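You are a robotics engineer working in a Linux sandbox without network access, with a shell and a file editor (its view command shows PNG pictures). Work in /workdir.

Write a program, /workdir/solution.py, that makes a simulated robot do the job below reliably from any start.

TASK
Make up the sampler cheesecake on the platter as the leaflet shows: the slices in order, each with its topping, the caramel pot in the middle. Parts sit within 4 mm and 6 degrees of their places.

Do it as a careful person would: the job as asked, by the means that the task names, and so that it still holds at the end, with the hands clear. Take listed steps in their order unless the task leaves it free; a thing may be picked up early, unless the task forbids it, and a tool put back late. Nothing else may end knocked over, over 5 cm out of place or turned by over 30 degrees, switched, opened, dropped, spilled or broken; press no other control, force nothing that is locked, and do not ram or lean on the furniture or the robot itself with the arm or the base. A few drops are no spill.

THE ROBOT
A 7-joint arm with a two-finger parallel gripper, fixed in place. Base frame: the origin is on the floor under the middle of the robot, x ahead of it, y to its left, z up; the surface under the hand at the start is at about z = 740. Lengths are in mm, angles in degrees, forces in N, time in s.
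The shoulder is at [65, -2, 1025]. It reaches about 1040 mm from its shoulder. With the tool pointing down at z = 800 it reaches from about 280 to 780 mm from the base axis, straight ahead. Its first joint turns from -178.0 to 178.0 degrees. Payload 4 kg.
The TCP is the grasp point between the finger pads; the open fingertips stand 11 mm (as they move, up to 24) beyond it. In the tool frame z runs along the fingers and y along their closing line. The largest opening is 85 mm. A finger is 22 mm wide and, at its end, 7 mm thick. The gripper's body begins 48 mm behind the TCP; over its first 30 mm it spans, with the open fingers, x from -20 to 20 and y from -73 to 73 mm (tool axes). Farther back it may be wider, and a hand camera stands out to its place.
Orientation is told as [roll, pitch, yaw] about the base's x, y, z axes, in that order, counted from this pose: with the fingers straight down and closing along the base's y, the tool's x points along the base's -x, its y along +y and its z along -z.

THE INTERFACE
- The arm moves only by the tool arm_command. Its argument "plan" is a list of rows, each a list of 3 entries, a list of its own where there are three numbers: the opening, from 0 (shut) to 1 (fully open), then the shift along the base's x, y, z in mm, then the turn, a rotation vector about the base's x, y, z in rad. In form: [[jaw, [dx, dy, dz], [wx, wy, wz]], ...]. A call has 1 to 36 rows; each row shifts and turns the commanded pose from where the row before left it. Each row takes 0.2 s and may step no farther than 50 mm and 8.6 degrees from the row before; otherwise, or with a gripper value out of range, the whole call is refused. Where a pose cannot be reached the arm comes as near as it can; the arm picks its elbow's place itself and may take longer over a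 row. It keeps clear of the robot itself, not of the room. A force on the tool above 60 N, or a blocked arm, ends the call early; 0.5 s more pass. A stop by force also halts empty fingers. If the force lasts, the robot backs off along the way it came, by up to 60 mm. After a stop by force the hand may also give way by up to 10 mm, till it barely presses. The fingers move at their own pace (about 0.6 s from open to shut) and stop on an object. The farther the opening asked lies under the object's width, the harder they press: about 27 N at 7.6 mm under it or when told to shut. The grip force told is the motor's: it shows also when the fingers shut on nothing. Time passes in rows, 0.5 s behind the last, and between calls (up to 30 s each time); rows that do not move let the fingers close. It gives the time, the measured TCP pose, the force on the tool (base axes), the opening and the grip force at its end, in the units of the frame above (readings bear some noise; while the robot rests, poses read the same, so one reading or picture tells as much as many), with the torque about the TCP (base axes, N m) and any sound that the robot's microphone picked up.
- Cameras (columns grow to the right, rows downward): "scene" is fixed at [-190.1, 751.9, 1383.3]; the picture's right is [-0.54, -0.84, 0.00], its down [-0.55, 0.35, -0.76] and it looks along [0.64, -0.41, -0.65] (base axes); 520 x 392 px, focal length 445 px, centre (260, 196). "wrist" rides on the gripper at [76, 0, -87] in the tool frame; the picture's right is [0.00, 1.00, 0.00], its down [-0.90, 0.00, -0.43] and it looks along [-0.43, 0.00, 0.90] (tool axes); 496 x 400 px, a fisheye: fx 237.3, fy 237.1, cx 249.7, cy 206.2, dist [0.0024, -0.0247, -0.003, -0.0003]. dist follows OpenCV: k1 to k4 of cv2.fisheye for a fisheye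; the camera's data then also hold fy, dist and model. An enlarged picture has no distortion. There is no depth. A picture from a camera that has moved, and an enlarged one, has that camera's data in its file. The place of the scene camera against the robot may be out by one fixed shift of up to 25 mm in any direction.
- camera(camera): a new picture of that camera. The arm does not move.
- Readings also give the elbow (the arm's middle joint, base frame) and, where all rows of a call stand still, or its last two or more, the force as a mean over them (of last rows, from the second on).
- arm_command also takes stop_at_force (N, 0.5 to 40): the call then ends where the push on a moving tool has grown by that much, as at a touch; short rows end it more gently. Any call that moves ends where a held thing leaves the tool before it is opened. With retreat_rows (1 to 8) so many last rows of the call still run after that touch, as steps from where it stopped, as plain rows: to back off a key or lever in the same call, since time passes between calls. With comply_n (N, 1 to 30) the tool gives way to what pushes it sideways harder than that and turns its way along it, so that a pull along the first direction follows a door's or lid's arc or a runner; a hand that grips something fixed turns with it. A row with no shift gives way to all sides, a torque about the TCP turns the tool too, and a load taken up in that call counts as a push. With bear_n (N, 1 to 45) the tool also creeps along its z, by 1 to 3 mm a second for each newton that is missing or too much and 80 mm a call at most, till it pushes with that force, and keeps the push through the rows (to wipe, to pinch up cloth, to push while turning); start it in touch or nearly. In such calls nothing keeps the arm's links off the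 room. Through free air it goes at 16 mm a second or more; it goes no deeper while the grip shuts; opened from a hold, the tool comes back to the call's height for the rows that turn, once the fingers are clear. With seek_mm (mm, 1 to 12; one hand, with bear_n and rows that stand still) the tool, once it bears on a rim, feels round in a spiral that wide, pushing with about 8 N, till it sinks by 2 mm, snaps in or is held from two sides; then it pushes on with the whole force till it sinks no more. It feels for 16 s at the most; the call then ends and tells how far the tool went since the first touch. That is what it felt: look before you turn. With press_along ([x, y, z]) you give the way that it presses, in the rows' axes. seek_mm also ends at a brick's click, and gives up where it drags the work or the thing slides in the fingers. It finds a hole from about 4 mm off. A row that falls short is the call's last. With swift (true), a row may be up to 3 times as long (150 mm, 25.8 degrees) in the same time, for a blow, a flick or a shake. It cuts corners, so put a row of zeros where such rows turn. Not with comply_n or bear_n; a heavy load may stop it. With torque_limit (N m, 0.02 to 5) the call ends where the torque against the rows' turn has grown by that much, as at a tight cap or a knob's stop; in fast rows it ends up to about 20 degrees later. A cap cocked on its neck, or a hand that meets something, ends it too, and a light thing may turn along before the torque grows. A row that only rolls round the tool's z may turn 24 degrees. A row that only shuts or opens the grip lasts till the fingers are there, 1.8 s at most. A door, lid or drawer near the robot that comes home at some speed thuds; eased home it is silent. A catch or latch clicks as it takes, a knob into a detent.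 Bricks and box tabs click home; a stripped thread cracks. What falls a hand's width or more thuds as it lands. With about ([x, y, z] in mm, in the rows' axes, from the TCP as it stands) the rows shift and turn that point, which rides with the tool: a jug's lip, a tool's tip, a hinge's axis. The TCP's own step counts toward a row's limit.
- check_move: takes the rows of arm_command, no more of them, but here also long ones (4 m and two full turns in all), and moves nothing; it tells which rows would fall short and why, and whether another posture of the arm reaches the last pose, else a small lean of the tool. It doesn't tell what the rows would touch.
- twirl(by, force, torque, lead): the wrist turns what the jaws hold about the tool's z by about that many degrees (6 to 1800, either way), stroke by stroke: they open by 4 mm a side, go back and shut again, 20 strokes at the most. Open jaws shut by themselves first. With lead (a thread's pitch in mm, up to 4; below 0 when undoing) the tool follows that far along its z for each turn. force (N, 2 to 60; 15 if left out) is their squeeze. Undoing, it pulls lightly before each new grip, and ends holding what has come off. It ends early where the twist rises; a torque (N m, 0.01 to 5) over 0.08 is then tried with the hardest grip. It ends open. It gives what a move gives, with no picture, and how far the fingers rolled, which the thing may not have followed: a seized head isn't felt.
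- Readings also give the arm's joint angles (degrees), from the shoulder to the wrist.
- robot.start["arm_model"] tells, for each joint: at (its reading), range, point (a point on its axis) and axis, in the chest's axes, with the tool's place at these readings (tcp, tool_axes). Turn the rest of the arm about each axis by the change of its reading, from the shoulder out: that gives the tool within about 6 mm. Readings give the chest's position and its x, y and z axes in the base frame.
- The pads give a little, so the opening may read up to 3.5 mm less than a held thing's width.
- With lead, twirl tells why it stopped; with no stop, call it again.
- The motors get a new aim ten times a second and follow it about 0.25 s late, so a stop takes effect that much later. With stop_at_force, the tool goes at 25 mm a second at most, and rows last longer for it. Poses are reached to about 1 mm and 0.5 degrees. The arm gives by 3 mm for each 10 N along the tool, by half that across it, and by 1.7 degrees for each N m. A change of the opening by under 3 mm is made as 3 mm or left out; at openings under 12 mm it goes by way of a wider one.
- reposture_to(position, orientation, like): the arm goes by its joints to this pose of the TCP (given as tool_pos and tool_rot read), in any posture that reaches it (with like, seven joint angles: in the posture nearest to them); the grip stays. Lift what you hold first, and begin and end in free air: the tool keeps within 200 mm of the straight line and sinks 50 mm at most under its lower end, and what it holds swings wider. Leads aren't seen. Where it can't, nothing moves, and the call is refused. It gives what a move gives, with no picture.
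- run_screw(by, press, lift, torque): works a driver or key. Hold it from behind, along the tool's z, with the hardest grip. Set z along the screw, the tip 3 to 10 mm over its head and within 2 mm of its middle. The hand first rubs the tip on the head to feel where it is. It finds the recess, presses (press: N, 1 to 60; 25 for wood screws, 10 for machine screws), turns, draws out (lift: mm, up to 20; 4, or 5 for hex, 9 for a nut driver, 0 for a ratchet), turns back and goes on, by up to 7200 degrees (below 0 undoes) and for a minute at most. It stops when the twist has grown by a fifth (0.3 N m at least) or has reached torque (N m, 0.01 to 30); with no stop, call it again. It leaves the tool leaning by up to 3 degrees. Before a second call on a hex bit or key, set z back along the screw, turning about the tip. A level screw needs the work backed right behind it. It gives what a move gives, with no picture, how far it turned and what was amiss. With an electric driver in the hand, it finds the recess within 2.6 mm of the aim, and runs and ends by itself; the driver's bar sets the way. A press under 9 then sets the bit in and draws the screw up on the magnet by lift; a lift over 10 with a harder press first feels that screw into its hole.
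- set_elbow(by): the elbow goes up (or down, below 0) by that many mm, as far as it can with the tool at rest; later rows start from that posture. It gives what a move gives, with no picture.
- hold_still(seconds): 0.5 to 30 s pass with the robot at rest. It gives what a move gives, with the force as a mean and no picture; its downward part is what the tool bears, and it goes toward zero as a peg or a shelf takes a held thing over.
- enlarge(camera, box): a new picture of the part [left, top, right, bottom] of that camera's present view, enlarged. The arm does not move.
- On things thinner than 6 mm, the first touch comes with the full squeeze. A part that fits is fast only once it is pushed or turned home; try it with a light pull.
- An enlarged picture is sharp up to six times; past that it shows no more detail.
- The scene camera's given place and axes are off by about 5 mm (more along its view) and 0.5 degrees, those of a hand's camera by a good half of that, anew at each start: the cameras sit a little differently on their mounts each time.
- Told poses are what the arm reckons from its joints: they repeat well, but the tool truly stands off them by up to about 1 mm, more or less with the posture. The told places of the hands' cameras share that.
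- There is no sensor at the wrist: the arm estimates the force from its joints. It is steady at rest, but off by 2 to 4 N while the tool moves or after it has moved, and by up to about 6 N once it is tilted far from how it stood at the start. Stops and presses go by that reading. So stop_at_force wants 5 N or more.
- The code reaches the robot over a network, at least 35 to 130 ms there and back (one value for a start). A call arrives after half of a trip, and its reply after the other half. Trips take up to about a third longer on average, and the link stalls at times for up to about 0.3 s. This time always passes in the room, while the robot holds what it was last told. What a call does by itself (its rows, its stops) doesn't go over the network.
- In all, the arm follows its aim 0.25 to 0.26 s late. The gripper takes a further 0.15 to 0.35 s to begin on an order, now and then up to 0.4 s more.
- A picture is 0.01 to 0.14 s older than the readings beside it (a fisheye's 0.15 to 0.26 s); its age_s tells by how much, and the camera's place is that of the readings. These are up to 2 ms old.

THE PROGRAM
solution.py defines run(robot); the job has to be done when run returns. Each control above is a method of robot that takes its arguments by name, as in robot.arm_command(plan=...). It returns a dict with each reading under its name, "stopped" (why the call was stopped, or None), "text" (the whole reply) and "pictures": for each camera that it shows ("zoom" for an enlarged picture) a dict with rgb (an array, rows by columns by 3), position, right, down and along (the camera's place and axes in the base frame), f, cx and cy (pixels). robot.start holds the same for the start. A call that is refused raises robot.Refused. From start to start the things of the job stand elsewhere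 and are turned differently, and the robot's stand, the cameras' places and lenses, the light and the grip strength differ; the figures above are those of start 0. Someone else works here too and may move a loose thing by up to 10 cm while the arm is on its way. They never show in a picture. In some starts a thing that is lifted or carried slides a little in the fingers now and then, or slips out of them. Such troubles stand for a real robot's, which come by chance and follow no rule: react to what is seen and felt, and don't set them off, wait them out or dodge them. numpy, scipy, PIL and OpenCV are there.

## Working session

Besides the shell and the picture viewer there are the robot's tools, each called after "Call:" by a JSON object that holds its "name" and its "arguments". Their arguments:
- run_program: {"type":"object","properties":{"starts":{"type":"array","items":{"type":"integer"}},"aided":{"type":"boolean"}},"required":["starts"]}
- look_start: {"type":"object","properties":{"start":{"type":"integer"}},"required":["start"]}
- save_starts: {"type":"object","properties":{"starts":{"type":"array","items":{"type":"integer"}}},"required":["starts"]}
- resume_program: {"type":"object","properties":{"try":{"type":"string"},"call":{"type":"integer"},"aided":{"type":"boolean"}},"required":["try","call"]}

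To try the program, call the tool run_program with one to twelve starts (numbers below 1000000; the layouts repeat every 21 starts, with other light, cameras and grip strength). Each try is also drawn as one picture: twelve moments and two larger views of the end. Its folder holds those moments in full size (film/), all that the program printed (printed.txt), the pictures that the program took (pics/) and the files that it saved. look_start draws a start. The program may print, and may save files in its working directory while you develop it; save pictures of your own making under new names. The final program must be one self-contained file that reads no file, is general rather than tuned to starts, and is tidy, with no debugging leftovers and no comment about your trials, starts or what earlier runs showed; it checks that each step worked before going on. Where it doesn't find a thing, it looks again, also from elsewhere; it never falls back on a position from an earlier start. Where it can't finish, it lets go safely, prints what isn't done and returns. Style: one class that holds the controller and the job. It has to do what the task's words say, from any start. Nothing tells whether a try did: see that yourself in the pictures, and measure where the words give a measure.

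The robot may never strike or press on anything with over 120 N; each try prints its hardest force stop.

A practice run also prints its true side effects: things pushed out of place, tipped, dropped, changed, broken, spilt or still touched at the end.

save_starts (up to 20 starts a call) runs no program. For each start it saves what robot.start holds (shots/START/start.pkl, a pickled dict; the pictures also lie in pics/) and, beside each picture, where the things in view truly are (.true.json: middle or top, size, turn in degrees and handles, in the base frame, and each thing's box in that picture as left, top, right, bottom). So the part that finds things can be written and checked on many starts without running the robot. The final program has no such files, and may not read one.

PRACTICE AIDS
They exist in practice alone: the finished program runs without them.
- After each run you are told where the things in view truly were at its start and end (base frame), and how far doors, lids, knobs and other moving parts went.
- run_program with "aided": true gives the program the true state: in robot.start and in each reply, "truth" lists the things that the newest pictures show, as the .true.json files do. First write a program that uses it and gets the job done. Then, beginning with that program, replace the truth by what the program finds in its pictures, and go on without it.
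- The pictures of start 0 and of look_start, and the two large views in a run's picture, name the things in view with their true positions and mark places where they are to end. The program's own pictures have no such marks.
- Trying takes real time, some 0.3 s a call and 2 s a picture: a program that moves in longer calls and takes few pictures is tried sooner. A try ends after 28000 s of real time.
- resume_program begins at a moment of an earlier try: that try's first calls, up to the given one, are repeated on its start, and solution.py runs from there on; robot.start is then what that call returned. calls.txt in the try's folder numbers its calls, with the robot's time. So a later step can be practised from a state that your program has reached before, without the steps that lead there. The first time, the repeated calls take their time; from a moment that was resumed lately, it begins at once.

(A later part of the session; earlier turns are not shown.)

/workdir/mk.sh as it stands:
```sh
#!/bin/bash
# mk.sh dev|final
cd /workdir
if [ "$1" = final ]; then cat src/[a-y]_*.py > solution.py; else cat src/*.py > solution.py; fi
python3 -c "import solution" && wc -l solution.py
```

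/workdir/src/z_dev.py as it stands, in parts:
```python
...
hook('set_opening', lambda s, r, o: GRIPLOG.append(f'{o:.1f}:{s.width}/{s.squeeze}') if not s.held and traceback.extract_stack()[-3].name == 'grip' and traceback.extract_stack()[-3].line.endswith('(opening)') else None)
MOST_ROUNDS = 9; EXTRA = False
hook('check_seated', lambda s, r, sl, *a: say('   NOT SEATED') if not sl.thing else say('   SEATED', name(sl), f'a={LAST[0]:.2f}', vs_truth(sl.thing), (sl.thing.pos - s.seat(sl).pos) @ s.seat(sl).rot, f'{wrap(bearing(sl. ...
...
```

Call:
{"name": "run_program", "arguments": {"starts": [300,301,302,303,304,305,306,307,308,309,310,311]}}

```text
start 300: the program ran to its end; ended at 936 s after 521 calls; force stops 0; side effects: none; picture: runs/030_start300/film.png
truly, at the start (base frame, mm): ribbed platter middle [566.0, 420.0, 748.0], turned 50.0 degrees; strawberry cheesecake slice middle [225.0, 621.0, 761.0], turned -76.0 degrees; lemon cheesecake slice middle [181.0, 505.0, 771.0], turned -6.0 degrees; chocolate cheesecake slice middle [435.0, 646.0, 771.0], turned -129.0 degrees; blackberry cheesecake slice middle [413.0, 523.0, 771.0], turned 133.0 degrees; strawberry cheesecake slice middle [349.0, 592.0, 771.0], turned 133.0 degrees; lemon cheesecake slice middle [477.0, 582.0, 771.0], turned 133.0 degrees; chocolate cheesecake slice middle [284.0, 388.0, 771.0], turned 72.0 degrees; blackberry cheesecake slice middle [294.0, 519.0, 771.0], turned 0.0 degrees; strawberry middle [684.0, 307.0, 763.0], turned 13.0 degrees; meringue middle [707.0, 134.0, 763.0], turned -102.0 degrees; truffle middle [711.0, 48.0, 751.0], turned 109.0 degrees; blackberry middle [529.0, 219.0, 750.0], turned -112.0 degrees; strawberry middle [788.0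, 268.0, 763.0], turned -124.0 degrees; meringue middle [616.0, 104.0, 763.0], turned 18.0 degrees; truffle middle [773.0, 348.0, 761.0], turned -44.0 degrees
truly, at the end (base frame, mm): ribbed platter middle [566.0, 420.0, 748.0], turned 50.0 degrees; strawberry cheesecake slice middle [524.0, 455.0, 773.0], turned 140.0 degrees; lemon cheesecake slice middle [511.0, 416.0, 773.0], turned -176.0 degrees; chocolate cheesecake slice middle [531.0, 378.0, 773.0], turned -130.0 degrees; blackberry cheesecake slice middle [562.0, 475.0, 773.0], turned 95.0 degrees; strawberry cheesecake slice middle [608.0, 385.0, 773.0], turned -40.0 degrees; lemon cheesecake slice middle [620.0, 424.0, 773.0], turned 4.0 degrees; chocolate cheesecake slice middle [602.0, 462.0, 773.0], turned 50.0 degrees; blackberry cheesecake slice middle [570.0, 366.0, 773.0], turned -85.0 degrees; strawberry middle [611.0, 381.0, 801.0], turned 14.0 degrees; meringue middle [625.0, 425.0, 801.0], turned -105.0 degrees; truffle middle [527.0, 374.0, 799.0], turned 152.0 degrees; blackberry middle [562.0, 479.0, 799.0], turned -67.0 degrees; strawberry middle [520.0, 457.0, 801.0], turned -86.0 degrees; meringue middle [506.0, 415.0, 801.0], turned 47.0 degrees; truffle middle [605.0, 465.0, 799.0], turned -15.0 degrees
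The cheesecake is made up.

start 301: the program ran to its end; ended at 1180 s after 653 calls; force stops 0; side effects: none; picture: runs/030_start301/film.png
truly, at the start (base frame, mm): ribbed platter middle [476.0, 335.0, 748.0], turned -139.0 degrees; strawberry cheesecake slice middle [460.0, 552.0, 771.0], turned 166.0 degrees; lemon cheesecake slice middle [198.0, 446.0, 771.0], turned 138.0 degrees; chocolate cheesecake slice middle [440.0, 646.0, 769.0], turned 127.0 degrees; blackberry cheesecake slice middle [340.0, 444.0, 771.0], turned -9.0 degrees; strawberry cheesecake slice middle [386.0, 703.0, 767.0], turned -69.0 degrees; lemon cheesecake slice middle [259.0, 640.0, 761.0], turned -33.0 degrees; chocolate cheesecake slice middle [244.0, 353.0, 771.0], turned 4.0 degrees; blackberry cheesecake slice middle [322.0, 576.0, 771.0], turned 170.0 degrees; strawberry middle [760.0, 313.0, 763.0], turned -73.0 degrees; meringue middle [602.0, 188.0, 763.0], turned 83.0 degrees; truffle middle [457.0, 193.0, 750.0], turned 52.0 degrees; blackberry middle [630.0, 40.0, 761.0], turned 169.0 degrees; strawberry middle [766.0, 237.0, 763.0], turned 93.0 degrees; meringue middle [619.0, -16.0, 753.0], turned -132.0 degrees; truffle middle [662.0, 112.0, 761.0], turned -68.0 degrees
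truly, at the end (base frame, mm): ribbed platter middle [476.0, 335.0, 748.0], turned -139.0 degrees; strawberry cheesecake slice middle [441.0, 375.0, 773.0], turned 131.0 degrees; lemon cheesecake slice middle [421.0, 338.0, 773.0], turned 176.0 degrees; chocolate cheesecake slice middle [517.0, 370.0, 773.0], turned 41.0 degrees; blackberry cheesecake slice middle [473.0, 280.0, 773.0], turned -94.0 degrees; strawberry cheesecake slice middle [513.0, 294.0, 773.0], turned -48.0 degrees; lemon cheesecake slice middle [532.0, 330.0, 773.0], turned -4.0 degrees; chocolate cheesecake slice middle [435.0, 298.0, 773.0], turned -139.0 degrees; blackberry cheesecake slice middle [479.0, 389.0, 773.0], turned 87.0 degrees; strawberry middle [516.0, 290.0, 801.0], turned -68.0 degrees; meringue middle [416.0, 339.0, 801.0], turned 107.0 degrees; truffle middle [432.0, 295.0, 799.0], turned 0.0 degrees; blackberry middle [480.0, 394.0, 799.0], turned -161.0 degrees; strawberry middle [437.0, 378.0, 801.0], turned 145.0 degrees; meringue middle [537.0, 330.0, 801.0], turned -161.0 degrees; truffle middle [521.0, 374.0, 799.0], turned -35.0 degrees
Looking again, as the arm stopped: stopped in row 4: the force on the tool changed by as much as was asked; the commanded pose now lies on the row's line, as far along as the tool got.
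Looking again, as the arm stopped: stopped in row 4: the force on the tool changed by as much as was asked; the commanded pose now lies on the row's line, as far along as the tool got.
Looking again, as the arm stopped: stopped in row 4: the force on the tool changed by as much as was asked; the commanded pose now lies on the row's line, as far along as the tool got.
Looking again, as the arm stopped: stopped in row 4: the force on the tool changed by as much as was asked; the commanded pose now lies on the row's line, as far along as the tool got.
The cheesecake is made up.

start 302: the program ran to its end; ended at 121 s after 72 calls; force stops 0; side effects: none; picture: runs/030_start302/film.png
truly, at the start (base frame, mm): ribbed platter middle [502.0, 428.0, 748.0], turned 55.0 degrees; strawberry cheesecake slice middle [288.0, 446.0, 771.0], turned 148.0 degrees; lemon cheesecake slice middle [161.0, 488.0, 771.0], turned 135.0 degrees; chocolate cheesecake slice middle [346.0, 673.0, 771.0], turned 135.0 degrees; blackberry cheesecake slice middle [215.0, 665.0, 761.0], turned -148.0 degrees; strawberry cheesecake slice middle [285.0, 611.0, 771.0], turned 135.0 degrees; lemon cheesecake slice middle [414.0, 626.0, 771.0], turned 126.0 degrees; chocolate cheesecake slice middle [218.0, 389.0, 771.0], turned 19.0 degrees; blackberry cheesecake slice middle [223.0, 550.0, 771.0], turned 135.0 degrees; strawberry middle [566.0, 221.0, 763.0], turned 30.0 degrees; meringue middle [687.0, 261.0, 763.0], turned -3.0 degrees; truffle middle [549.0, 95.0, 761.0], turned -176.0 degrees; blackberry middle [474.0, 161.0, 761.0], turned -48.0 degrees; strawberry middle [579.0, 153.0, 763.0], turned 89.0 degrees; meringue middle [598.0, 68.0, 763.0],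 turned 147.0 degrees; blackberry middle [706.0, 139.0, 751.0], turned -71.0 degrees
truly, at the end (base frame, mm): ribbed platter middle [502.0, 428.0, 748.0], turned 55.0 degrees; strawberry cheesecake slice middle [288.0, 446.0, 771.0], turned 148.0 degrees; lemon cheesecake slice middle [161.0, 488.0, 771.0], turned 135.0 degrees; chocolate cheesecake slice middle [346.0, 673.0, 771.0], turned 135.0 degrees; blackberry cheesecake slice middle [215.0, 665.0, 761.0], turned -148.0 degrees; strawberry cheesecake slice middle [285.0, 611.0, 771.0], turned 135.0 degrees; lemon cheesecake slice middle [414.0, 626.0, 771.0], turned 126.0 degrees; chocolate cheesecake slice middle [218.0, 389.0, 771.0], turned 19.0 degrees; blackberry cheesecake slice middle [223.0, 550.0, 771.0], turned 135.0 degrees; strawberry middle [566.0, 221.0, 763.0], turned 30.0 degrees; meringue middle [687.0, 261.0, 763.0], turned -3.0 degrees; truffle middle [549.0, 95.0, 761.0], turned -176.0 degrees; blackberry middle [474.0, 161.0, 761.0], turned -48.0 degrees; strawberry middle [579.0, 153.0, 763.0], turned 89.0 degrees; meringue middle [598.0, 68.0, 763.0], turned 147.0 degrees; truffle middle [648.0, 330.0, 761.0], turned -13.0 degrees
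Looking again, as there is no clear way for the hand.
Looking again, as there is no clear way for the hand.
Looking again, as there is no clear way for the hand.
Looking again, as there is no clear way for the hand.
Looking again, as there is no clear way for the hand.
Looking again, as there is no clear way for the hand.
Looking again, as there is no clear way for the hand.
Looking again, as there is no clear way for the hand.
Looking again, as there is no clear way for the hand.
Looking again, as there is no clear way for the hand.
Looking again, as there is no clear way for the hand.
Looking again, as there is no clear way for the hand.
Looking again, as there is no clear way for the hand.
Looking again, as there is no clear way for the hand.
Looking again, as there is no clear way for the hand.
Looking again, as there is no clear way for the hand.
Not in place: strawberry slice, strawberry slice, lemon slice, lemon slice, chocolate slice, chocolate slice, blackberry slice, blackberry slice, caramel pot, truffle, truffle, strawberry, strawberry, blackberry, blackberry, meringue, meringue.

start 303: the program ran to its end; ended at 874 s after 480 calls; force stops 0; side effects: none; picture: runs/030_start303/film.png
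truly, at the start (base frame, mm): ribbed platter middle [464.0, 401.0, 748.0], turned -45.0 degrees; strawberry cheesecake slice middle [251.0, 467.0, 771.0], turned -101.0 degrees; lemon cheesecake slice middle [125.0, 495.0, 771.0], turned 158.0 degrees; chocolate cheesecake slice middle [362.0, 691.0, 771.0], turned -94.0 degrees; blackberry cheesecake slice middle [343.0, 564.0, 771.0], turned -114.0 degrees; strawberry cheesecake slice middle [246.0, 626.0, 771.0], turned -137.0 degrees; lemon cheesecake slice middle [413.0, 607.0, 771.0], turned 135.0 degrees; chocolate cheesecake slice middle [199.0, 402.0, 771.0], turned -43.0 degrees; blackberry cheesecake slice middle [223.0, 550.0, 771.0], turned 135.0 degrees; strawberry middle [592.0, 185.0, 763.0], turned 29.0 degrees; meringue middle [687.0, 80.0, 753.0], turned 53.0 degrees; truffle middle [619.0, 17.0, 751.0], turned 98.0 degrees; blackberry middle [525.0, 67.0, 750.0], turned 112.0 degrees; strawberry middle [560.0, 222.0, 763.0], turned -77.0 degrees; meringue middle [452.0, 189.0, 763.0], turned -174.0 degrees; truffle middle [682.0, 216.0, 761.0], turned -133.0 degrees
truly, at the end (base frame, mm): ribbed platter middle [464.0, 401.0, 748.0], turned -45.0 degrees; strawberry cheesecake slice middle [502.0, 363.0, 773.0], turned -45.0 degrees; lemon cheesecake slice middle [408.0, 402.0, 773.0], turned -180.0 degrees; chocolate cheesecake slice middle [501.0, 439.0, 773.0], turned 45.0 degrees; blackberry cheesecake slice middle [463.0, 346.0, 773.0], turned -90.0 degrees; strawberry cheesecake slice middle [424.0, 440.0, 773.0], turned 134.0 degrees; lemon cheesecake slice middle [518.0, 401.0, 773.0], turned 0.0 degrees; chocolate cheesecake slice middle [425.0, 362.0, 773.0], turned -135.0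 degrees; blackberry cheesecake slice middle [463.0, 457.0, 773.0], turned 90.0 degrees; strawberry middle [506.0, 359.0, 801.0], turned 46.0 degrees; meringue middle [523.0, 402.0, 801.0], turned 70.0 degrees; truffle middle [422.0, 358.0, 799.0], turned 119.0 degrees; blackberry middle [464.0, 462.0, 799.0], turned 96.0 degrees; strawberry middle [420.0, 443.0, 801.0], turned -43.0 degrees; meringue middle [403.0, 402.0, 801.0], turned -145.0 degrees; truffle middle [504.0, 442.0, 799.0], turned -107.0 degrees
The cheesecake is made up.

start 304: the program ran to its end; ended at 1083 s after 577 calls; force stops 0; side effects: none; picture: runs/030_start304/film.png
truly, at the start (base frame, mm): ribbed platter middle [546.0, 307.0, 748.0], turned -45.0 degrees; strawberry cheesecake slice middle [372.0, 410.0, 771.0], turned 20.0 degrees; lemon cheesecake slice middle [212.0, 411.0, 771.0], turned -5.0 degrees; chocolate cheesecake slice middle [437.0, 655.0, 768.0], turned 69.0 degrees; blackberry cheesecake slice middle [447.0, 469.0, 771.0], turned -41.0 degrees; strawberry cheesecake slice middle [337.0, 558.0, 771.0], turned -141.0 degrees; lemon cheesecake slice middle [520.0, 517.0, 771.0], turned -90.0 degrees; chocolate cheesecake slice middle [314.0, 301.0, 771.0], turned -139.0 degrees; blackberry cheesecake slice middle [294.0, 479.0, 771.0], turned 135.0 degrees; strawberry middle [765.0, 139.0, 763.0], turned 93.0 degrees; meringue middle [755.0, 32.0, 750.0], turned -132.0 degrees; truffle middle [516.0, 130.0, 751.0], turned 114.0 degrees; blackberry middle [631.0, 2.0, 761.0], turned -20.0 degrees; strawberry middle [611.0, 156.0, 763.0], turned -169.0 degrees; meringue middle [696.0, -45.0, 753.0], turned 172.0 degrees; truffle middle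 [733.0, 95.0, 761.0], turned 115.0 degrees
truly, at the end (base frame, mm): ribbed platter middle [546.0, 307.0, 748.0], turned -45.0 degrees; strawberry cheesecake slice middle [585.0, 268.0, 773.0], turned -45.0 degrees; lemon cheesecake slice middle [491.0, 306.0, 773.0], turned 179.0 degrees; chocolate cheesecake slice middle [585.0, 346.0, 773.0], turned 45.0 degrees; blackberry cheesecake slice middle [546.0, 361.0, 773.0], turned 90.0 degrees; strawberry cheesecake slice middle [507.0, 346.0, 773.0], turned 135.0 degrees; lemon cheesecake slice middle [600.0, 307.0, 773.0], turned 0.0 degrees; chocolate cheesecake slice middle [507.0, 268.0, 773.0], turned -135.0 degrees; blackberry cheesecake slice middle [546.0, 252.0, 773.0], turned -90.0 degrees; strawberry middle [503.0, 349.0, 801.0], turned 142.0 degrees; meringue middle [605.0, 308.0, 801.0], turned 76.0 degrees; truffle middle [504.0, 265.0, 799.0], turned -156.0 degrees; blackberry middle [547.0, 248.0, 799.0], turned 1.0 degrees; strawberry middle [588.0, 264.0, 801.0], turned -152.0 degrees; meringue middle [487.0, 307.0, 801.0], turned -144.0 degrees; truffle middle [589.0, 350.0, 799.0], turned 150.0 degrees
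Looking again, as the strawberry slice isn't where it was.
The cheesecake is made up.

start 305: the program ran to its end; ended at 987 s after 535 calls; force stops 0; side effects: none; picture: runs/030_start305/film.png
truly, at the start (base frame, mm): ribbed platter middle [529.0, 412.0, 748.0], turned 136.0 degrees; strawberry cheesecake slice middle [356.0, 504.0, 771.0], turned -134.0 degrees; lemon cheesecake slice middle [185.0, 471.0, 771.0], turned -144.0 degrees; chocolate cheesecake slice middle [382.0, 638.0, 771.0], turned 135.0 degrees; blackberry cheesecake slice middle [314.0, 702.0, 761.0], turned 165.0 degrees; strawberry cheesecake slice middle [320.0, 576.0, 771.0], turned 135.0 degrees; lemon cheesecake slice middle [227.0, 628.0, 761.0], turned -104.0 degrees; chocolate cheesecake slice middle [202.0, 368.0, 766.0], turned 103.0 degrees; blackberry cheesecake slice middle [258.0, 514.0, 771.0], turned 135.0 degrees; strawberry middle [751.0, 96.0, 753.0], turned -87.0 degrees; meringue middle [683.0, 109.0, 763.0], turned -51.0 degrees; truffle middle [477.0, 71.0, 750.0], turned 132.0 degrees; blackberry middle [472.0, 171.0, 750.0], turned 97.0 degrees; strawberry middle [636.0, 246.0, 763.0], turned 100.0 degrees; meringue middle [665.0, 18.0, 753.0], turned -149.0 degrees; truffle middle [753.0, 237.0, 761.0], turned -156.0 degrees
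truly, at the end (base frame, mm): ribbed platter middle [529.0, 412.0, 748.0], turned 136.0 degrees; strawberry cheesecake slice middle [568.0, 374.0, 773.0], turned -45.0 degrees; lemon cheesecake slice middle [474.0, 412.0, 773.0], turned -179.0 degrees; chocolate cheesecake slice middle [490.0, 374.0, 773.0], turned -134.0 degrees; blackberry cheesecake slice middle [528.0, 467.0, 773.0], turned 91.0 degrees; strawberry cheesecake slice middle [490.0, 451.0, 773.0], turned 136.0 degrees; lemon cheesecake slice middle [584.0, 413.0, 773.0], turned 0.0 degrees; chocolate cheesecake slice middle [567.0, 452.0, 773.0], turned 46.0 degrees; blackberry cheesecake slice middle [529.0, 358.0, 773.0], turned -89.0 degrees; strawberry middle [571.0, 370.0, 801.0], turned -63.0 degrees; meringue middle [589.0, 412.0, 801.0], turned -34.0 degrees; truffle middle [487.0, 371.0, 799.0], turned -149.0 degrees; blackberry middle [529.0, 353.0, 799.0], turned 135.0 degrees; strawberry middle [486.0, 455.0, 801.0], turned 139.0 degrees; meringue middle [469.0, 412.0, 801.0], turned -58.0 degrees; truffle middle [570.0, 455.0, 799.0], turned -110.0 degrees
Looking again, as the arm stopped: stopped in row 3: the force on the tool changed by as much as was asked; the commanded pose now lies on the row's line, as far along as the tool got.
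The cheesecake is made up.

start 306: the program ran to its end; ended at 1170 s after 641 calls; force stops 0; side effects: none; picture: runs/030_start306/film.png
truly, at the start (base frame, mm): ribbed platter middle [555.0, 408.0, 748.0], turned 140.0 degrees; strawberry cheesecake slice middle [325.0, 448.0, 771.0], turned 135.0 degrees; lemon cheesecake slice middle [214.0, 445.0, 771.0], turned 104.0 degrees; chocolate cheesecake slice middle [392.0, 702.0, 767.0], turned -148.0 degrees; blackberry cheesecake slice middle [373.0, 526.0, 771.0], turned -30.0 degrees; strawberry cheesecake slice middle [320.0, 576.0, 771.0], turned 135.0 degrees; lemon cheesecake slice middle [448.0, 571.0, 771.0], turned 135.0 degrees; chocolate cheesecake slice middle [284.0, 360.0, 771.0], turned 103.0 degrees; blackberry cheesecake slice middle [258.0, 514.0, 771.0], turned 135.0 degrees; strawberry middle [767.0, 211.0, 763.0], turned -97.0 degrees; meringue middle [643.0, 222.0, 763.0], turned 25.0 degrees; truffle middle [484.0, 188.0, 751.0], turned -56.0 degrees; blackberry middle [681.0, 8.0, 751.0], turned 152.0 degrees; strawberry middle [591.0, 231.0, 763.0], turned -27.0 degrees; meringue middle [585.0, 4.0, 750.0], turned -45.0 degrees; truffle middle [730.0, 123.0, 761.0], turned 169.0 degrees
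truly, at the end (base frame, mm): ribbed platter middle [517.0, 350.0, 748.0], turned 139.0 degrees; strawberry cheesecake slice middle [558.0, 314.0, 773.0], turned -41.0 degrees; lemon cheesecake slice middle [572.0, 355.0, 773.0], turned 4.0 degrees; chocolate cheesecake slice middle [552.0, 392.0, 773.0], turned 49.0 degrees; blackberry cheesecake slice middle [514.0, 405.0, 773.0], turned 94.0 degrees; strawberry cheesecake slice middle [475.0, 386.0, 773.0], turned 139.0 degrees; lemon cheesecake slice middle [462.0, 346.0, 773.0], turned -176.0 degrees; chocolate cheesecake slice middle [481.0, 309.0, 773.0], turned -131.0 degrees; blackberry cheesecake slice middle [521.0, 295.0, 773.0], turned -86.0 degrees; strawberry middle [470.0, 389.0, 801.0], turned -63.0 degrees; meringue middle [576.0, 355.0, 801.0], turned 31.0 degrees; truffle middle [479.0, 306.0, 799.0], turned -8.0 degrees; blackberry middle [521.0, 289.0, 799.0], turned 172.0 degrees; strawberry middle [561.0, 310.0, 801.0], turned -19.0 degrees; meringue middle [457.0, 346.0, 801.0], turned -17.0 degrees; truffle middle [556.0, 397.0, 799.0], turned -156.0 degrees
Looking again, as the platter isn't where it was.
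The cheesecake is made up.

start 307: the program ran to its end; ended at 924 s after 513 calls; force stops 0; side effects: none; picture: runs/030_start307/film.png
truly, at the start (base frame, mm): ribbed platter middle [501.0, 424.0, 748.0], turned -42.0 degrees; strawberry cheesecake slice middle [327.0, 514.0, 771.0], turned 135.0 degrees; lemon cheesecake slice middle [183.0, 547.0, 771.0], turned 44.0 degrees; chocolate cheesecake slice middle [347.0, 729.0, 771.0], turned -123.0 degrees; blackberry cheesecake slice middle [389.0, 576.0, 771.0], turned 135.0 degrees; strawberry cheesecake slice middle [297.0, 658.0, 771.0], turned 76.0 degrees; lemon cheesecake slice middle [469.0, 607.0, 771.0], turned -25.0 degrees; chocolate cheesecake slice middle [284.0, 427.0, 771.0], turned -166.0 degrees; blackberry cheesecake slice middle [260.0, 580.0, 771.0], turned 135.0 degrees; strawberry middle [747.0, 356.0, 763.0], turned 128.0 degrees; meringue middle [705.0, 119.0, 748.0], turned 20.0 degrees; blackberry middle [695.0, 40.0, 751.0], turned 44.0 degrees; strawberry middle [731.0, 240.0, 763.0], turned -33.0 degrees; meringue middle [470.0, 229.0, 753.0], turned 48.0 degrees; truffle middle [763.0, 163.0, 751.0], turned -121.0 degrees; blackberry middle [728.0, 124.0, 751.0], turned -42.0 degrees
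truly, at the end (base frame, mm): ribbed platter middle [501.0, 424.0, 748.0], turned -42.0 degrees; strawberry cheesecake slice middle [542.0, 388.0, 773.0], turned -42.0 degrees; lemon cheesecake slice middle [446.0, 421.0, 773.0], turned -178.0 degrees; chocolate cheesecake slice middle [538.0, 465.0, 773.0], turned 48.0 degrees; blackberry cheesecake slice middle [499.0, 479.0, 773.0], turned 93.0 degrees; strawberry cheesecake slice middle [461.0, 461.0, 773.0], turned 138.0 degrees; lemon cheesecake slice middle [555.0, 427.0, 773.0], turned 3.0 degrees; chocolate cheesecake slice middle [464.0, 384.0, 773.0], turned -132.0 degrees; blackberry cheesecake slice middle [504.0, 369.0, 773.0], turned -87.0 degrees; strawberry middle [545.0, 384.0, 801.0], turned 161.0 degrees; meringue middle [442.0, 422.0, 801.0], turned -56.0 degrees; truffle middle [461.0, 380.0, 799.0], turned 136.0 degrees; blackberry middle [504.0, 365.0, 799.0], turned 34.0 degrees; strawberry middle [457.0, 465.0, 801.0], turned -4.0 degrees; meringue middle [560.0, 427.0, 801.0], turned 120.0 degrees; truffle middle [541.0, 470.0, 799.0], turned -61.0 degrees
The cheesecake is made up.

start 308: the program ran to its end; ended at 989 s after 549 calls; force stops 0; side effects: none; picture: runs/030_start308/film.png
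truly, at the start (base frame, mm): ribbed platter middle [484.0, 395.0, 748.0], turned -47.0 degrees; strawberry cheesecake slice middle [157.0, 597.0, 765.0], turned 13.0 degrees; lemon cheesecake slice middle [197.0, 523.0, 771.0], turned 135.0 degrees; chocolate cheesecake slice middle [371.0, 760.0, 771.0], turned 106.0 degrees; blackberry cheesecake slice middle [399.0, 557.0, 771.0], turned 124.0 degrees; strawberry cheesecake slice middle [285.0, 678.0, 771.0], turned -44.0 degrees; lemon cheesecake slice middle [313.0, 513.0, 771.0], turned -55.0 degrees; chocolate cheesecake slice middle [246.0, 439.0, 771.0], turned 103.0 degrees; blackberry cheesecake slice middle [258.0, 585.0, 771.0], turned 135.0 degrees; strawberry middle [598.0, 307.0, 763.0], turned -110.0 degrees; meringue middle [734.0, 232.0, 763.0], turned 25.0 degrees; truffle middle [455.0, 223.0, 751.0], turned -5.0 degrees; blackberry middle [610.0, 51.0, 750.0], turned 159.0 degrees; strawberry middle [731.0, 341.0, 763.0], turned -153.0 degrees; meringue middle [554.0, 143.0, 763.0], turned 84.0 degrees; truffle middle [694.0, 110.0, 751.0], turned 38.0 degrees
truly, at the end (base frame, mm): ribbed platter middle [484.0, 395.0, 748.0], turned -47.0 degrees; strawberry cheesecake slice middle [522.0, 355.0, 773.0], turned -47.0 degrees; lemon cheesecake slice middle [429.0, 396.0, 773.0], turned 179.0 degrees; chocolate cheesecake slice middle [523.0, 433.0, 773.0], turned 43.0 degrees; blackberry cheesecake slice middle [482.0, 339.0, 773.0], turned -91.0 degrees; strawberry cheesecake slice middle [446.0, 434.0, 773.0], turned 133.0 degrees; lemon cheesecake slice middle [539.0, 393.0, 773.0], turned -1.0 degrees; chocolate cheesecake slice middle [444.0, 358.0, 773.0], turned -137.0 degrees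; blackberry cheesecake slice middle [485.0, 449.0, 773.0], turned 89.0 degrees; strawberry middle [525.0, 352.0, 801.0], turned -108.0 degrees; meringue middle [543.0, 392.0, 801.0], turned 40.0 degrees; truffle middle [440.0, 354.0, 799.0], turned 4.0 degrees; blackberry middle [483.0, 334.0, 799.0], turned -127.0 degrees; strawberry middle [443.0, 438.0, 801.0], turned -155.0 degrees; meringue middle [425.0, 396.0, 801.0], turned 117.0 degrees; truffle middle [528.0, 437.0, 799.0], turned 86.0 degrees
Looking again, as the blackberry slice isn't where it was.
The cheesecake is made up.

start 309: the program ran to its end; ended at 1670 s after 933 calls; force stops 0; side effects: none; picture: runs/030_start309/film.png
truly, at the start (base frame, mm): ribbed platter middle [484.0, 486.0, 748.0], turned -46.0 degrees; strawberry cheesecake slice middle [306.0, 526.0, 771.0], turned 134.0 degrees; lemon cheesecake slice middle [151.0, 531.0, 771.0], turned -1.0 degrees; chocolate cheesecake slice middle [385.0, 751.0, 771.0], turned -94.0 degrees; blackberry cheesecake slice middle [368.0, 587.0, 771.0], turned 59.0 degrees; strawberry cheesecake slice middle [253.0, 713.0, 771.0], turned 90.0 degrees; lemon cheesecake slice middle [156.0, 663.0, 765.0], turned -40.0 degrees; chocolate cheesecake slice middle [199.0, 444.0, 767.0], turned 15.0 degrees; blackberry cheesecake slice middle [225.0, 619.0, 771.0], turned 134.0 degrees; strawberry middle [643.0, 351.0, 763.0], turned 163.0 degrees; meringue middle [694.0, 260.0, 763.0], turned 137.0 degrees; truffle middle [439.0, 274.0, 751.0], turned 8.0 degrees; blackberry middle [524.0, 209.0, 761.0], turned 7.0 degrees; strawberry middle [696.0, 198.0, 753.0], turned -55.0 degrees; meringue middle [579.0, 90.0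, 753.0], turned 26.0 degrees; truffle middle [738.0, 229.0, 750.0], turned -116.0 degrees
truly, at the end (base frame, mm): ribbed platter middle [484.0, 486.0, 748.0], turned -46.0 degrees; strawberry cheesecake slice middle [446.0, 526.0, 773.0], turned 133.0 degrees; lemon cheesecake slice middle [429.0, 487.0, 773.0], turned 178.0 degrees; chocolate cheesecake slice middle [524.0, 524.0, 773.0], turned 44.0 degrees; blackberry cheesecake slice middle [485.0, 541.0, 773.0], turned 88.0 degrees; strawberry cheesecake slice middle [522.0, 446.0, 773.0], turned -47.0 degrees; lemon cheesecake slice middle [539.0, 485.0, 773.0], turned -1.0 degrees; chocolate cheesecake slice middle [443.0, 448.0, 773.0], turned -137.0 degrees; blackberry cheesecake slice middle [482.0, 431.0, 773.0], turned -91.0 degrees; strawberry middle [443.0, 530.0, 801.0], turned -170.0 degrees; meringue middle [544.0, 485.0, 801.0], turned 172.0 degrees; truffle middle [528.0, 528.0, 799.0], turned 96.0 degrees; blackberry middle [483.0, 427.0, 799.0], turned 17.0 degrees; strawberry middle [526.0, 442.0, 801.0], turned 20.0 degrees; meringue middle [579.0, 90.0, 753.0], turned 26.0 degrees; truffle middle [440.0, 445.0, 799.0], turned 128.0 degrees
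Looking again, as no meringue can be taken.
Looking again, as no meringue can be taken.
Looking again, as no meringue can be taken.
Looking again, as no meringue can be taken.
Looking again, as the meringue isn't where it was.
Looking again, as no meringue can be taken.
Looking again, as no meringue can be taken.
Looking again, as no meringue can be taken.
The cheesecake is made up.

start 310: the program ran to its end; ended at 1019 s after 546 calls; force stops 0; side effects: none; picture: runs/030_start310/film.png
truly, at the start (base frame, mm): ribbed platter middle [463.0, 322.0, 748.0], turned -45.0 degrees; strawberry cheesecake slice middle [353.0, 419.0, 771.0], turned -168.0 degrees; lemon cheesecake slice middle [145.0, 407.0, 771.0], turned 66.0 degrees; chocolate cheesecake slice middle [333.0, 642.0, 771.0], turned 28.0 degrees; blackberry cheesecake slice middle [165.0, 547.0, 761.0], turned -44.0 degrees; strawberry cheesecake slice middle [263.0, 562.0, 771.0], turned -66.0 degrees; lemon cheesecake slice middle [386.0, 527.0, 771.0], turned 69.0 degrees; chocolate cheesecake slice middle [195.0, 334.0, 771.0], turned 105.0 degrees; blackberry cheesecake slice middle [223.0, 479.0, 771.0], turned 135.0 degrees; strawberry middle [689.0, 28.0, 750.0], turned -14.0 degrees; meringue middle [607.0, 161.0, 763.0], turned -10.0 degrees; truffle middle [457.0, 102.0, 761.0], turned -93.0 degrees; blackberry middle [540.0, -11.0, 751.0], turned 176.0 degrees; strawberry middle [713.0, 201.0, 763.0], turned -75.0 degrees; meringue middle [463.0, 160.0, 750.0], turned -135.0 degrees; truffle middle [648.0, 279.0, 761.0], turned -157.0 degrees
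truly, at the end (base frame, mm): ribbed platter middle [463.0, 322.0, 748.0], turned -45.0 degrees; strawberry cheesecake slice middle [424.0, 361.0, 773.0], turned 135.0 degrees; lemon cheesecake slice middle [408.0, 322.0, 773.0], turned -180.0 degrees; chocolate cheesecake slice middle [502.0, 361.0, 773.0], turned 45.0 degrees; blackberry cheesecake slice middle [463.0, 267.0, 773.0], turned -90.0 degrees; strawberry cheesecake slice middle [502.0, 283.0, 773.0], turned -45.0 degrees; lemon cheesecake slice middle [518.0, 322.0, 773.0], turned 0.0 degrees; chocolate cheesecake slice middle [425.0, 283.0, 773.0], turned -135.0 degrees; blackberry cheesecake slice middle [463.0, 377.0, 773.0], turned 90.0 degrees; strawberry middle [505.0, 279.0, 801.0], turned 110.0 degrees; meringue middle [523.0, 322.0, 801.0], turned 21.0 degrees; truffle middle [421.0, 281.0, 799.0], turned -62.0 degrees; blackberry middle [463.0, 382.0, 799.0], turned 172.0 degrees; strawberry middle [420.0, 364.0, 801.0], turned -44.0 degrees; meringue middle [403.0, 322.0, 801.0], turned 107.0 degrees; truffle middle [507.0, 364.0, 799.0], turned -150.0 degrees
Looking again, as the blackberry isn't where it was.
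The cheesecake is made up.

start 311: the program ran to its end; ended at 846 s after 474 calls; force stops 0; side effects: none; picture: runs/030_start311/film.png
truly, at the start (base frame, mm): ribbed platter middle [518.0, 309.0, 748.0], turned 125.0 degrees; strawberry cheesecake slice middle [481.0, 542.0, 771.0], turned 39.0 degrees; lemon cheesecake slice middle [236.0, 417.0, 771.0], turned 136.0 degrees; chocolate cheesecake slice middle [417.0, 606.0, 771.0], turned 136.0 degrees; blackberry cheesecake slice middle [424.0, 478.0, 771.0], turned 136.0 degrees; strawberry cheesecake slice middle [368.0, 551.0, 771.0], turned 131.0 degrees; lemon cheesecake slice middle [346.0, 663.0, 761.0], turned -7.0 degrees; chocolate cheesecake slice middle [305.0, 328.0, 771.0], turned -174.0 degrees; blackberry cheesecake slice middle [316.0, 457.0, 771.0], turned 130.0 degrees; strawberry middle [748.0, 119.0, 763.0], turned 6.0 degrees; meringue middle [798.0, 93.0, 753.0], turned 54.0 degrees; truffle middle [519.0, 28.0, 750.0], turned 4.0 degrees; blackberry middle [502.0, 129.0, 751.0], turned 23.0 degrees; strawberry middle [731.0, 28.0, 753.0], turned -149.0 degrees; meringue middle [703.0, -21.0, 753.0], turned 175.0 degrees; truffle middle [701.0, 258.0, 761.0], turned -154.0 degrees
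truly, at the end (base frame, mm): ribbed platter middle [518.0, 309.0, 748.0], turned 125.0 degrees; strawberry cheesecake slice middle [486.0, 353.0, 773.0], turned 125.0 degrees; lemon cheesecake slice middle [465.0, 319.0, 773.0], turned 171.0 degrees; chocolate cheesecake slice middle [564.0, 342.0, 773.0], turned 36.0 degrees; blackberry cheesecake slice middle [509.0, 254.0, 773.0], turned -99.0 degrees; strawberry cheesecake slice middle [550.0, 265.0, 773.0], turned -54.0 degrees; lemon cheesecake slice middle [573.0, 300.0, 773.0], turned -10.0 degrees; chocolate cheesecake slice middle [474.0, 277.0, 773.0], turned -144.0 degrees; blackberry cheesecake slice middle [528.0, 363.0, 773.0], turned 81.0 degrees; strawberry middle [483.0, 358.0, 801.0], turned 26.0 degrees; meringue middle [578.0, 299.0, 801.0], turned 144.0 degrees; truffle middle [470.0, 274.0, 799.0], turned 126.0 degrees; blackberry middle [507.0, 250.0, 799.0], turned 59.0 degrees; strawberry middle [553.0, 261.0, 801.0], turned -99.0 degrees; meringue middle [460.0, 320.0, 801.0], turned -143.0 degrees; truffle middle [568.0, 345.0, 799.0], turned -127.0 degrees
The cheesecake is made up.
```

View /workdir/runs/030_start309/film.png

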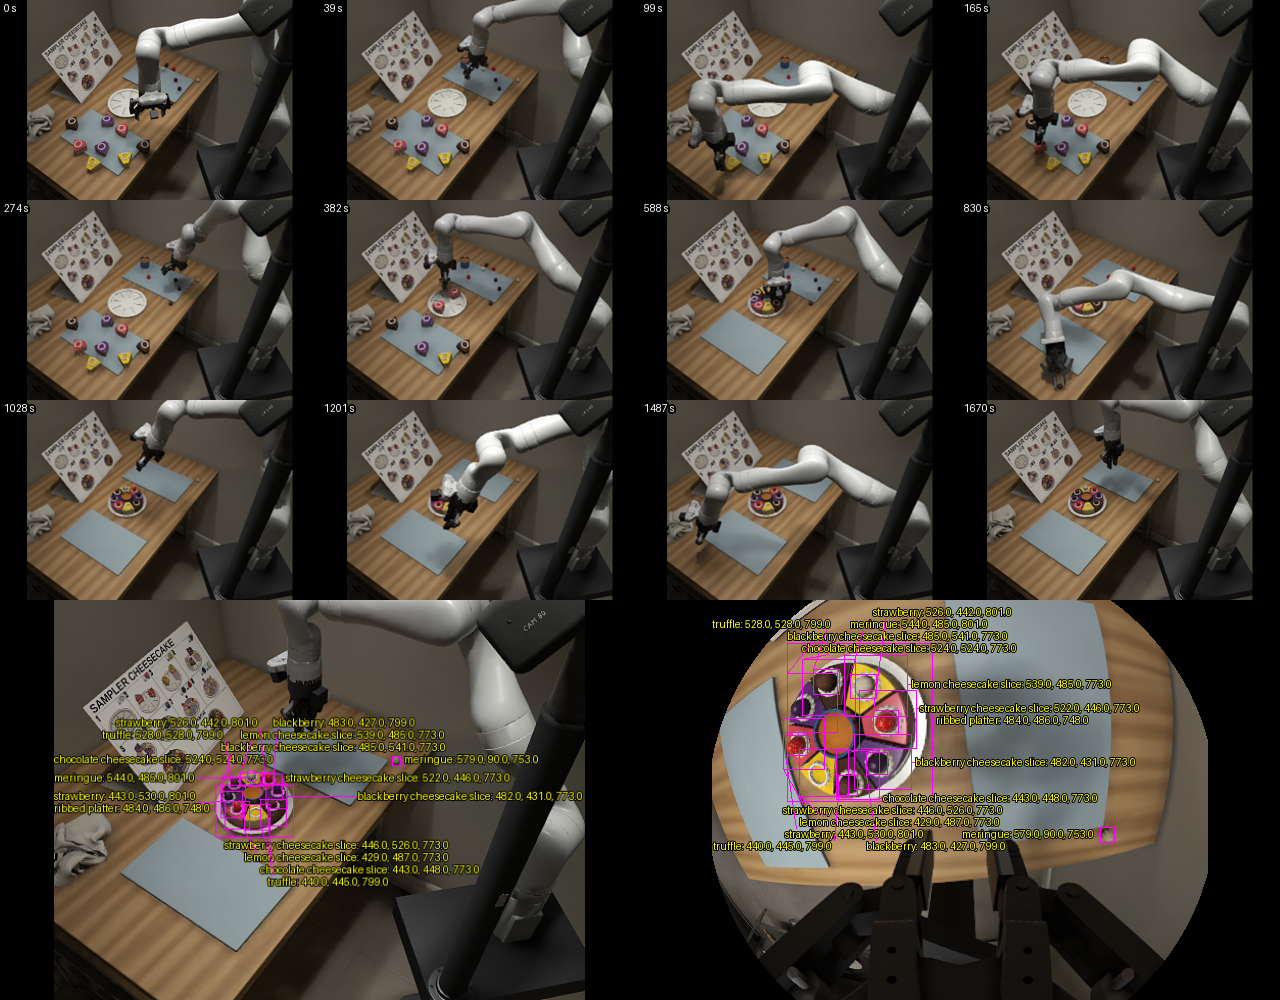

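```bash
cd /workdir && ls runs/030_start302 && cut -c1-220 runs/030_start302/calls.txt | tail -60
```

```text
calls.txt
film
film.png
pics
printed.txt
solution.py
13 25.9 s enlarge
14 28.5 s arm_command
15 28.6 s enlarge
16 31.8 s arm_command
17 31.9 s enlarge
18 35.9 s arm_command
19 36.0 s enlarge
20 39.2 s arm_command
21 39.2 s enlarge
22 44.7 s arm_command
23 44.7 s enlarge
24 47.3 s arm_command
25 47.4 s enlarge
26 50.6 s arm_command
27 50.7 s enlarge
28 54.9 s arm_command
29 56.8 s set_elbow
30 57.8 s arm_command
31 57.8 s enlarge
32 61.0 s arm_command
33 61.1 s enlarge
34 70.0 s arm_command
35 71.4 s arm_command
36 72.3 s set_elbow
37 73.3 s arm_command
38 73.4 s enlarge
39 75.8 s arm_command
40 75.8 s enlarge
41 78.3 s arm_command
42 78.3 s enlarge
43 80.7 s arm_command
44 80.8 s enlarge
45 83.2 s arm_command
46 83.3 s enlarge
47 85.1 s arm_command
48 85.2 s enlarge
49 88.0 s arm_command
50 88.2 s enlarge
51 91.0 s arm_command
52 91.1 s enlarge
53 93.9 s arm_command
54 94.8 s set_elbow
55 95.8 s arm_command
56 95.8 s enlarge
57 102.9 s arm_command
58 104.1 s arm_command
59 105.3 s arm_command
60 106.5 s arm_command
61 107.7 s arm_command
62 108.9 s arm_command
63 110.1 s arm_command
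64 111.3 s arm_command
65 112.5 s arm_command
66 113.7 s arm_command
67 114.9 s arm_command
68 116.0 s arm_command
69 117.2 s arm_command
70 118.4 s arm_command
71 119.6 s arm_command
72 120.8 s arm_command
```

```bash
cd /workdir && sed -i 's/MOST_ROUNDS = 9; EXTRA/MOST_ROUNDS = 10; EXTRA/' src/z_dev.py && cp solution.py final_v1.py && ./mk.sh dev && cat ev.py dev.py
```

```text
1504 solution.py
"""ev.py run [pattern]: short digest of a run's events"""
import sys,glob,re
for d in sorted(sum((glob.glob(f'runs/{a}' if '_' in a else f'runs/{a}*') for a in sys.argv[1].split(',')),[])):
    try: E=open(d+'/events.txt').read().splitlines()
    except OSError: print(d,'no events'); continue
    print('==',d,open(d+'/printed.txt').read().splitlines()[-1][:100])
    pat=sys.argv[2] if len(sys.argv)>2 else 'PRINT|SLID|ASIDE|NOT SEATED|STOP|SOUND|TEXT|searched'
    for e in E:
        if re.search(pat,e): print(e[:int(sys.argv[3]) if len(sys.argv)>3 else 170])
import sys,pickle,glob,time
sys.path.insert(0,'/workdir')
import numpy as np
np.set_printoptions(precision=2,suppress=True,linewidth=170)
for f in sorted(glob.glob('/workdir/src/[a-y]_*.py')): exec(compile(open(f).read(),f,'exec'))
from montage import mont
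from data import load,RUNS
def rgb_of(v,g=.7):
    im=np.exp(v.log); return np.ascontiguousarray((255*np.clip(im/np.percentile(im,99.5),0,1)**g).astype('u1')[:,:,::-1])
def draw(v,things,col=(0,255,0),mask=True,g=.7):
    im=rgb_of(v,g)
    if mask:
        cs,_=cv2.findContours(1-v.clear,cv2.RETR_LIST,cv2.CHAIN_APPROX_NONE); cv2.drawContours(im,cs,-1,(255,128,0),1)
    for t in things:
        for u in project(v,edges(t,v.eye)[0]):
            if abs(u).max()<2000: cv2.circle(im,(int(u[0]*16),int(u[1]*16)),14,col,-1,cv2.LINE_AA,4)
    return im
def oldview(l,mount=np.zeros(6),white=np.zeros(3)):
    v=mounted(make_view(l['pic'],l['p']+l['R']@CAMERA_PLACE,white),mount)
    for c in box_corners(hand_boxes(l['w'])[:9]): blank_out(v,c@l['R'].T+l['p'])
    return v
import os
def rload(run):
    run=sorted(glob.glob(f'runs/{run}*'))[0]
    L=pickle.load(open(f'{run}/log.pkl','rb')); f=sorted(glob.glob(f'{run}/pics/*zoom*.png'),key=lambda x:int(os.path.basename(x).split('_')[0]))
    assert len(f)==len(L),(len(f),len(L))
    for l,x in zip(L,f): l['file']=x
    return L
def rview(l,mount=None,show_load=False):
    pic=dict(l['pic'],rgb=cv2.imread(l['file'])[:,:,::-1].copy())
    v=mounted(make_view(pic,l['p']+l['R']@CAMERA_PLACE,l['white']),l['mount'] if mount is None else mount)
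    for c in box_corners(hand_boxes(l['w'])[:9]): blank_out(v,c@l['R'].T+l['p'])
    if l['held'] and not show_load: blank_out(v,placed(carried(l['held'],l['p'],l['R']),mesh(l['held'].kind)),2)
    return v
TINTS=(*FLAVOURS,'caramel','cream')
def rload(run):
    d='runs/'+run
    L=pickle.load(open(f'{d}/log.pkl','rb')); f=sorted(glob.glob(f'{d}/pics/*zoom*.png'),key=lambda x:int(os.path.basename(x).split('_')[0]))
    assert len(f)==len(L),(len(f),len(L))
    for l,x in zip(L,f): l['file']=x
    return L
COLS=np.array([[0,0,0],[0,0,255],[0,255,255],[0,80,160],[255,0,160],[0,160,255],[255,255,255]]+[[128,128,128]]*20,'u1')
def tint(v): return COLS[sum(v.colours[t].astype(int)*(k+1) for k,t in enumerate(TINTS))]
def grid_save(ims,n,size=None,path='v/a.png'):
    if size: ims=[cv2.resize(i,(size,size)) for i in ims]
    ims=ims+[ims[0]*0]*(-len(ims)%n)
    cv2.imwrite(path,np.vstack([np.hstack(ims[k:k+n]) for k in range(0,len(ims),n)]))
```

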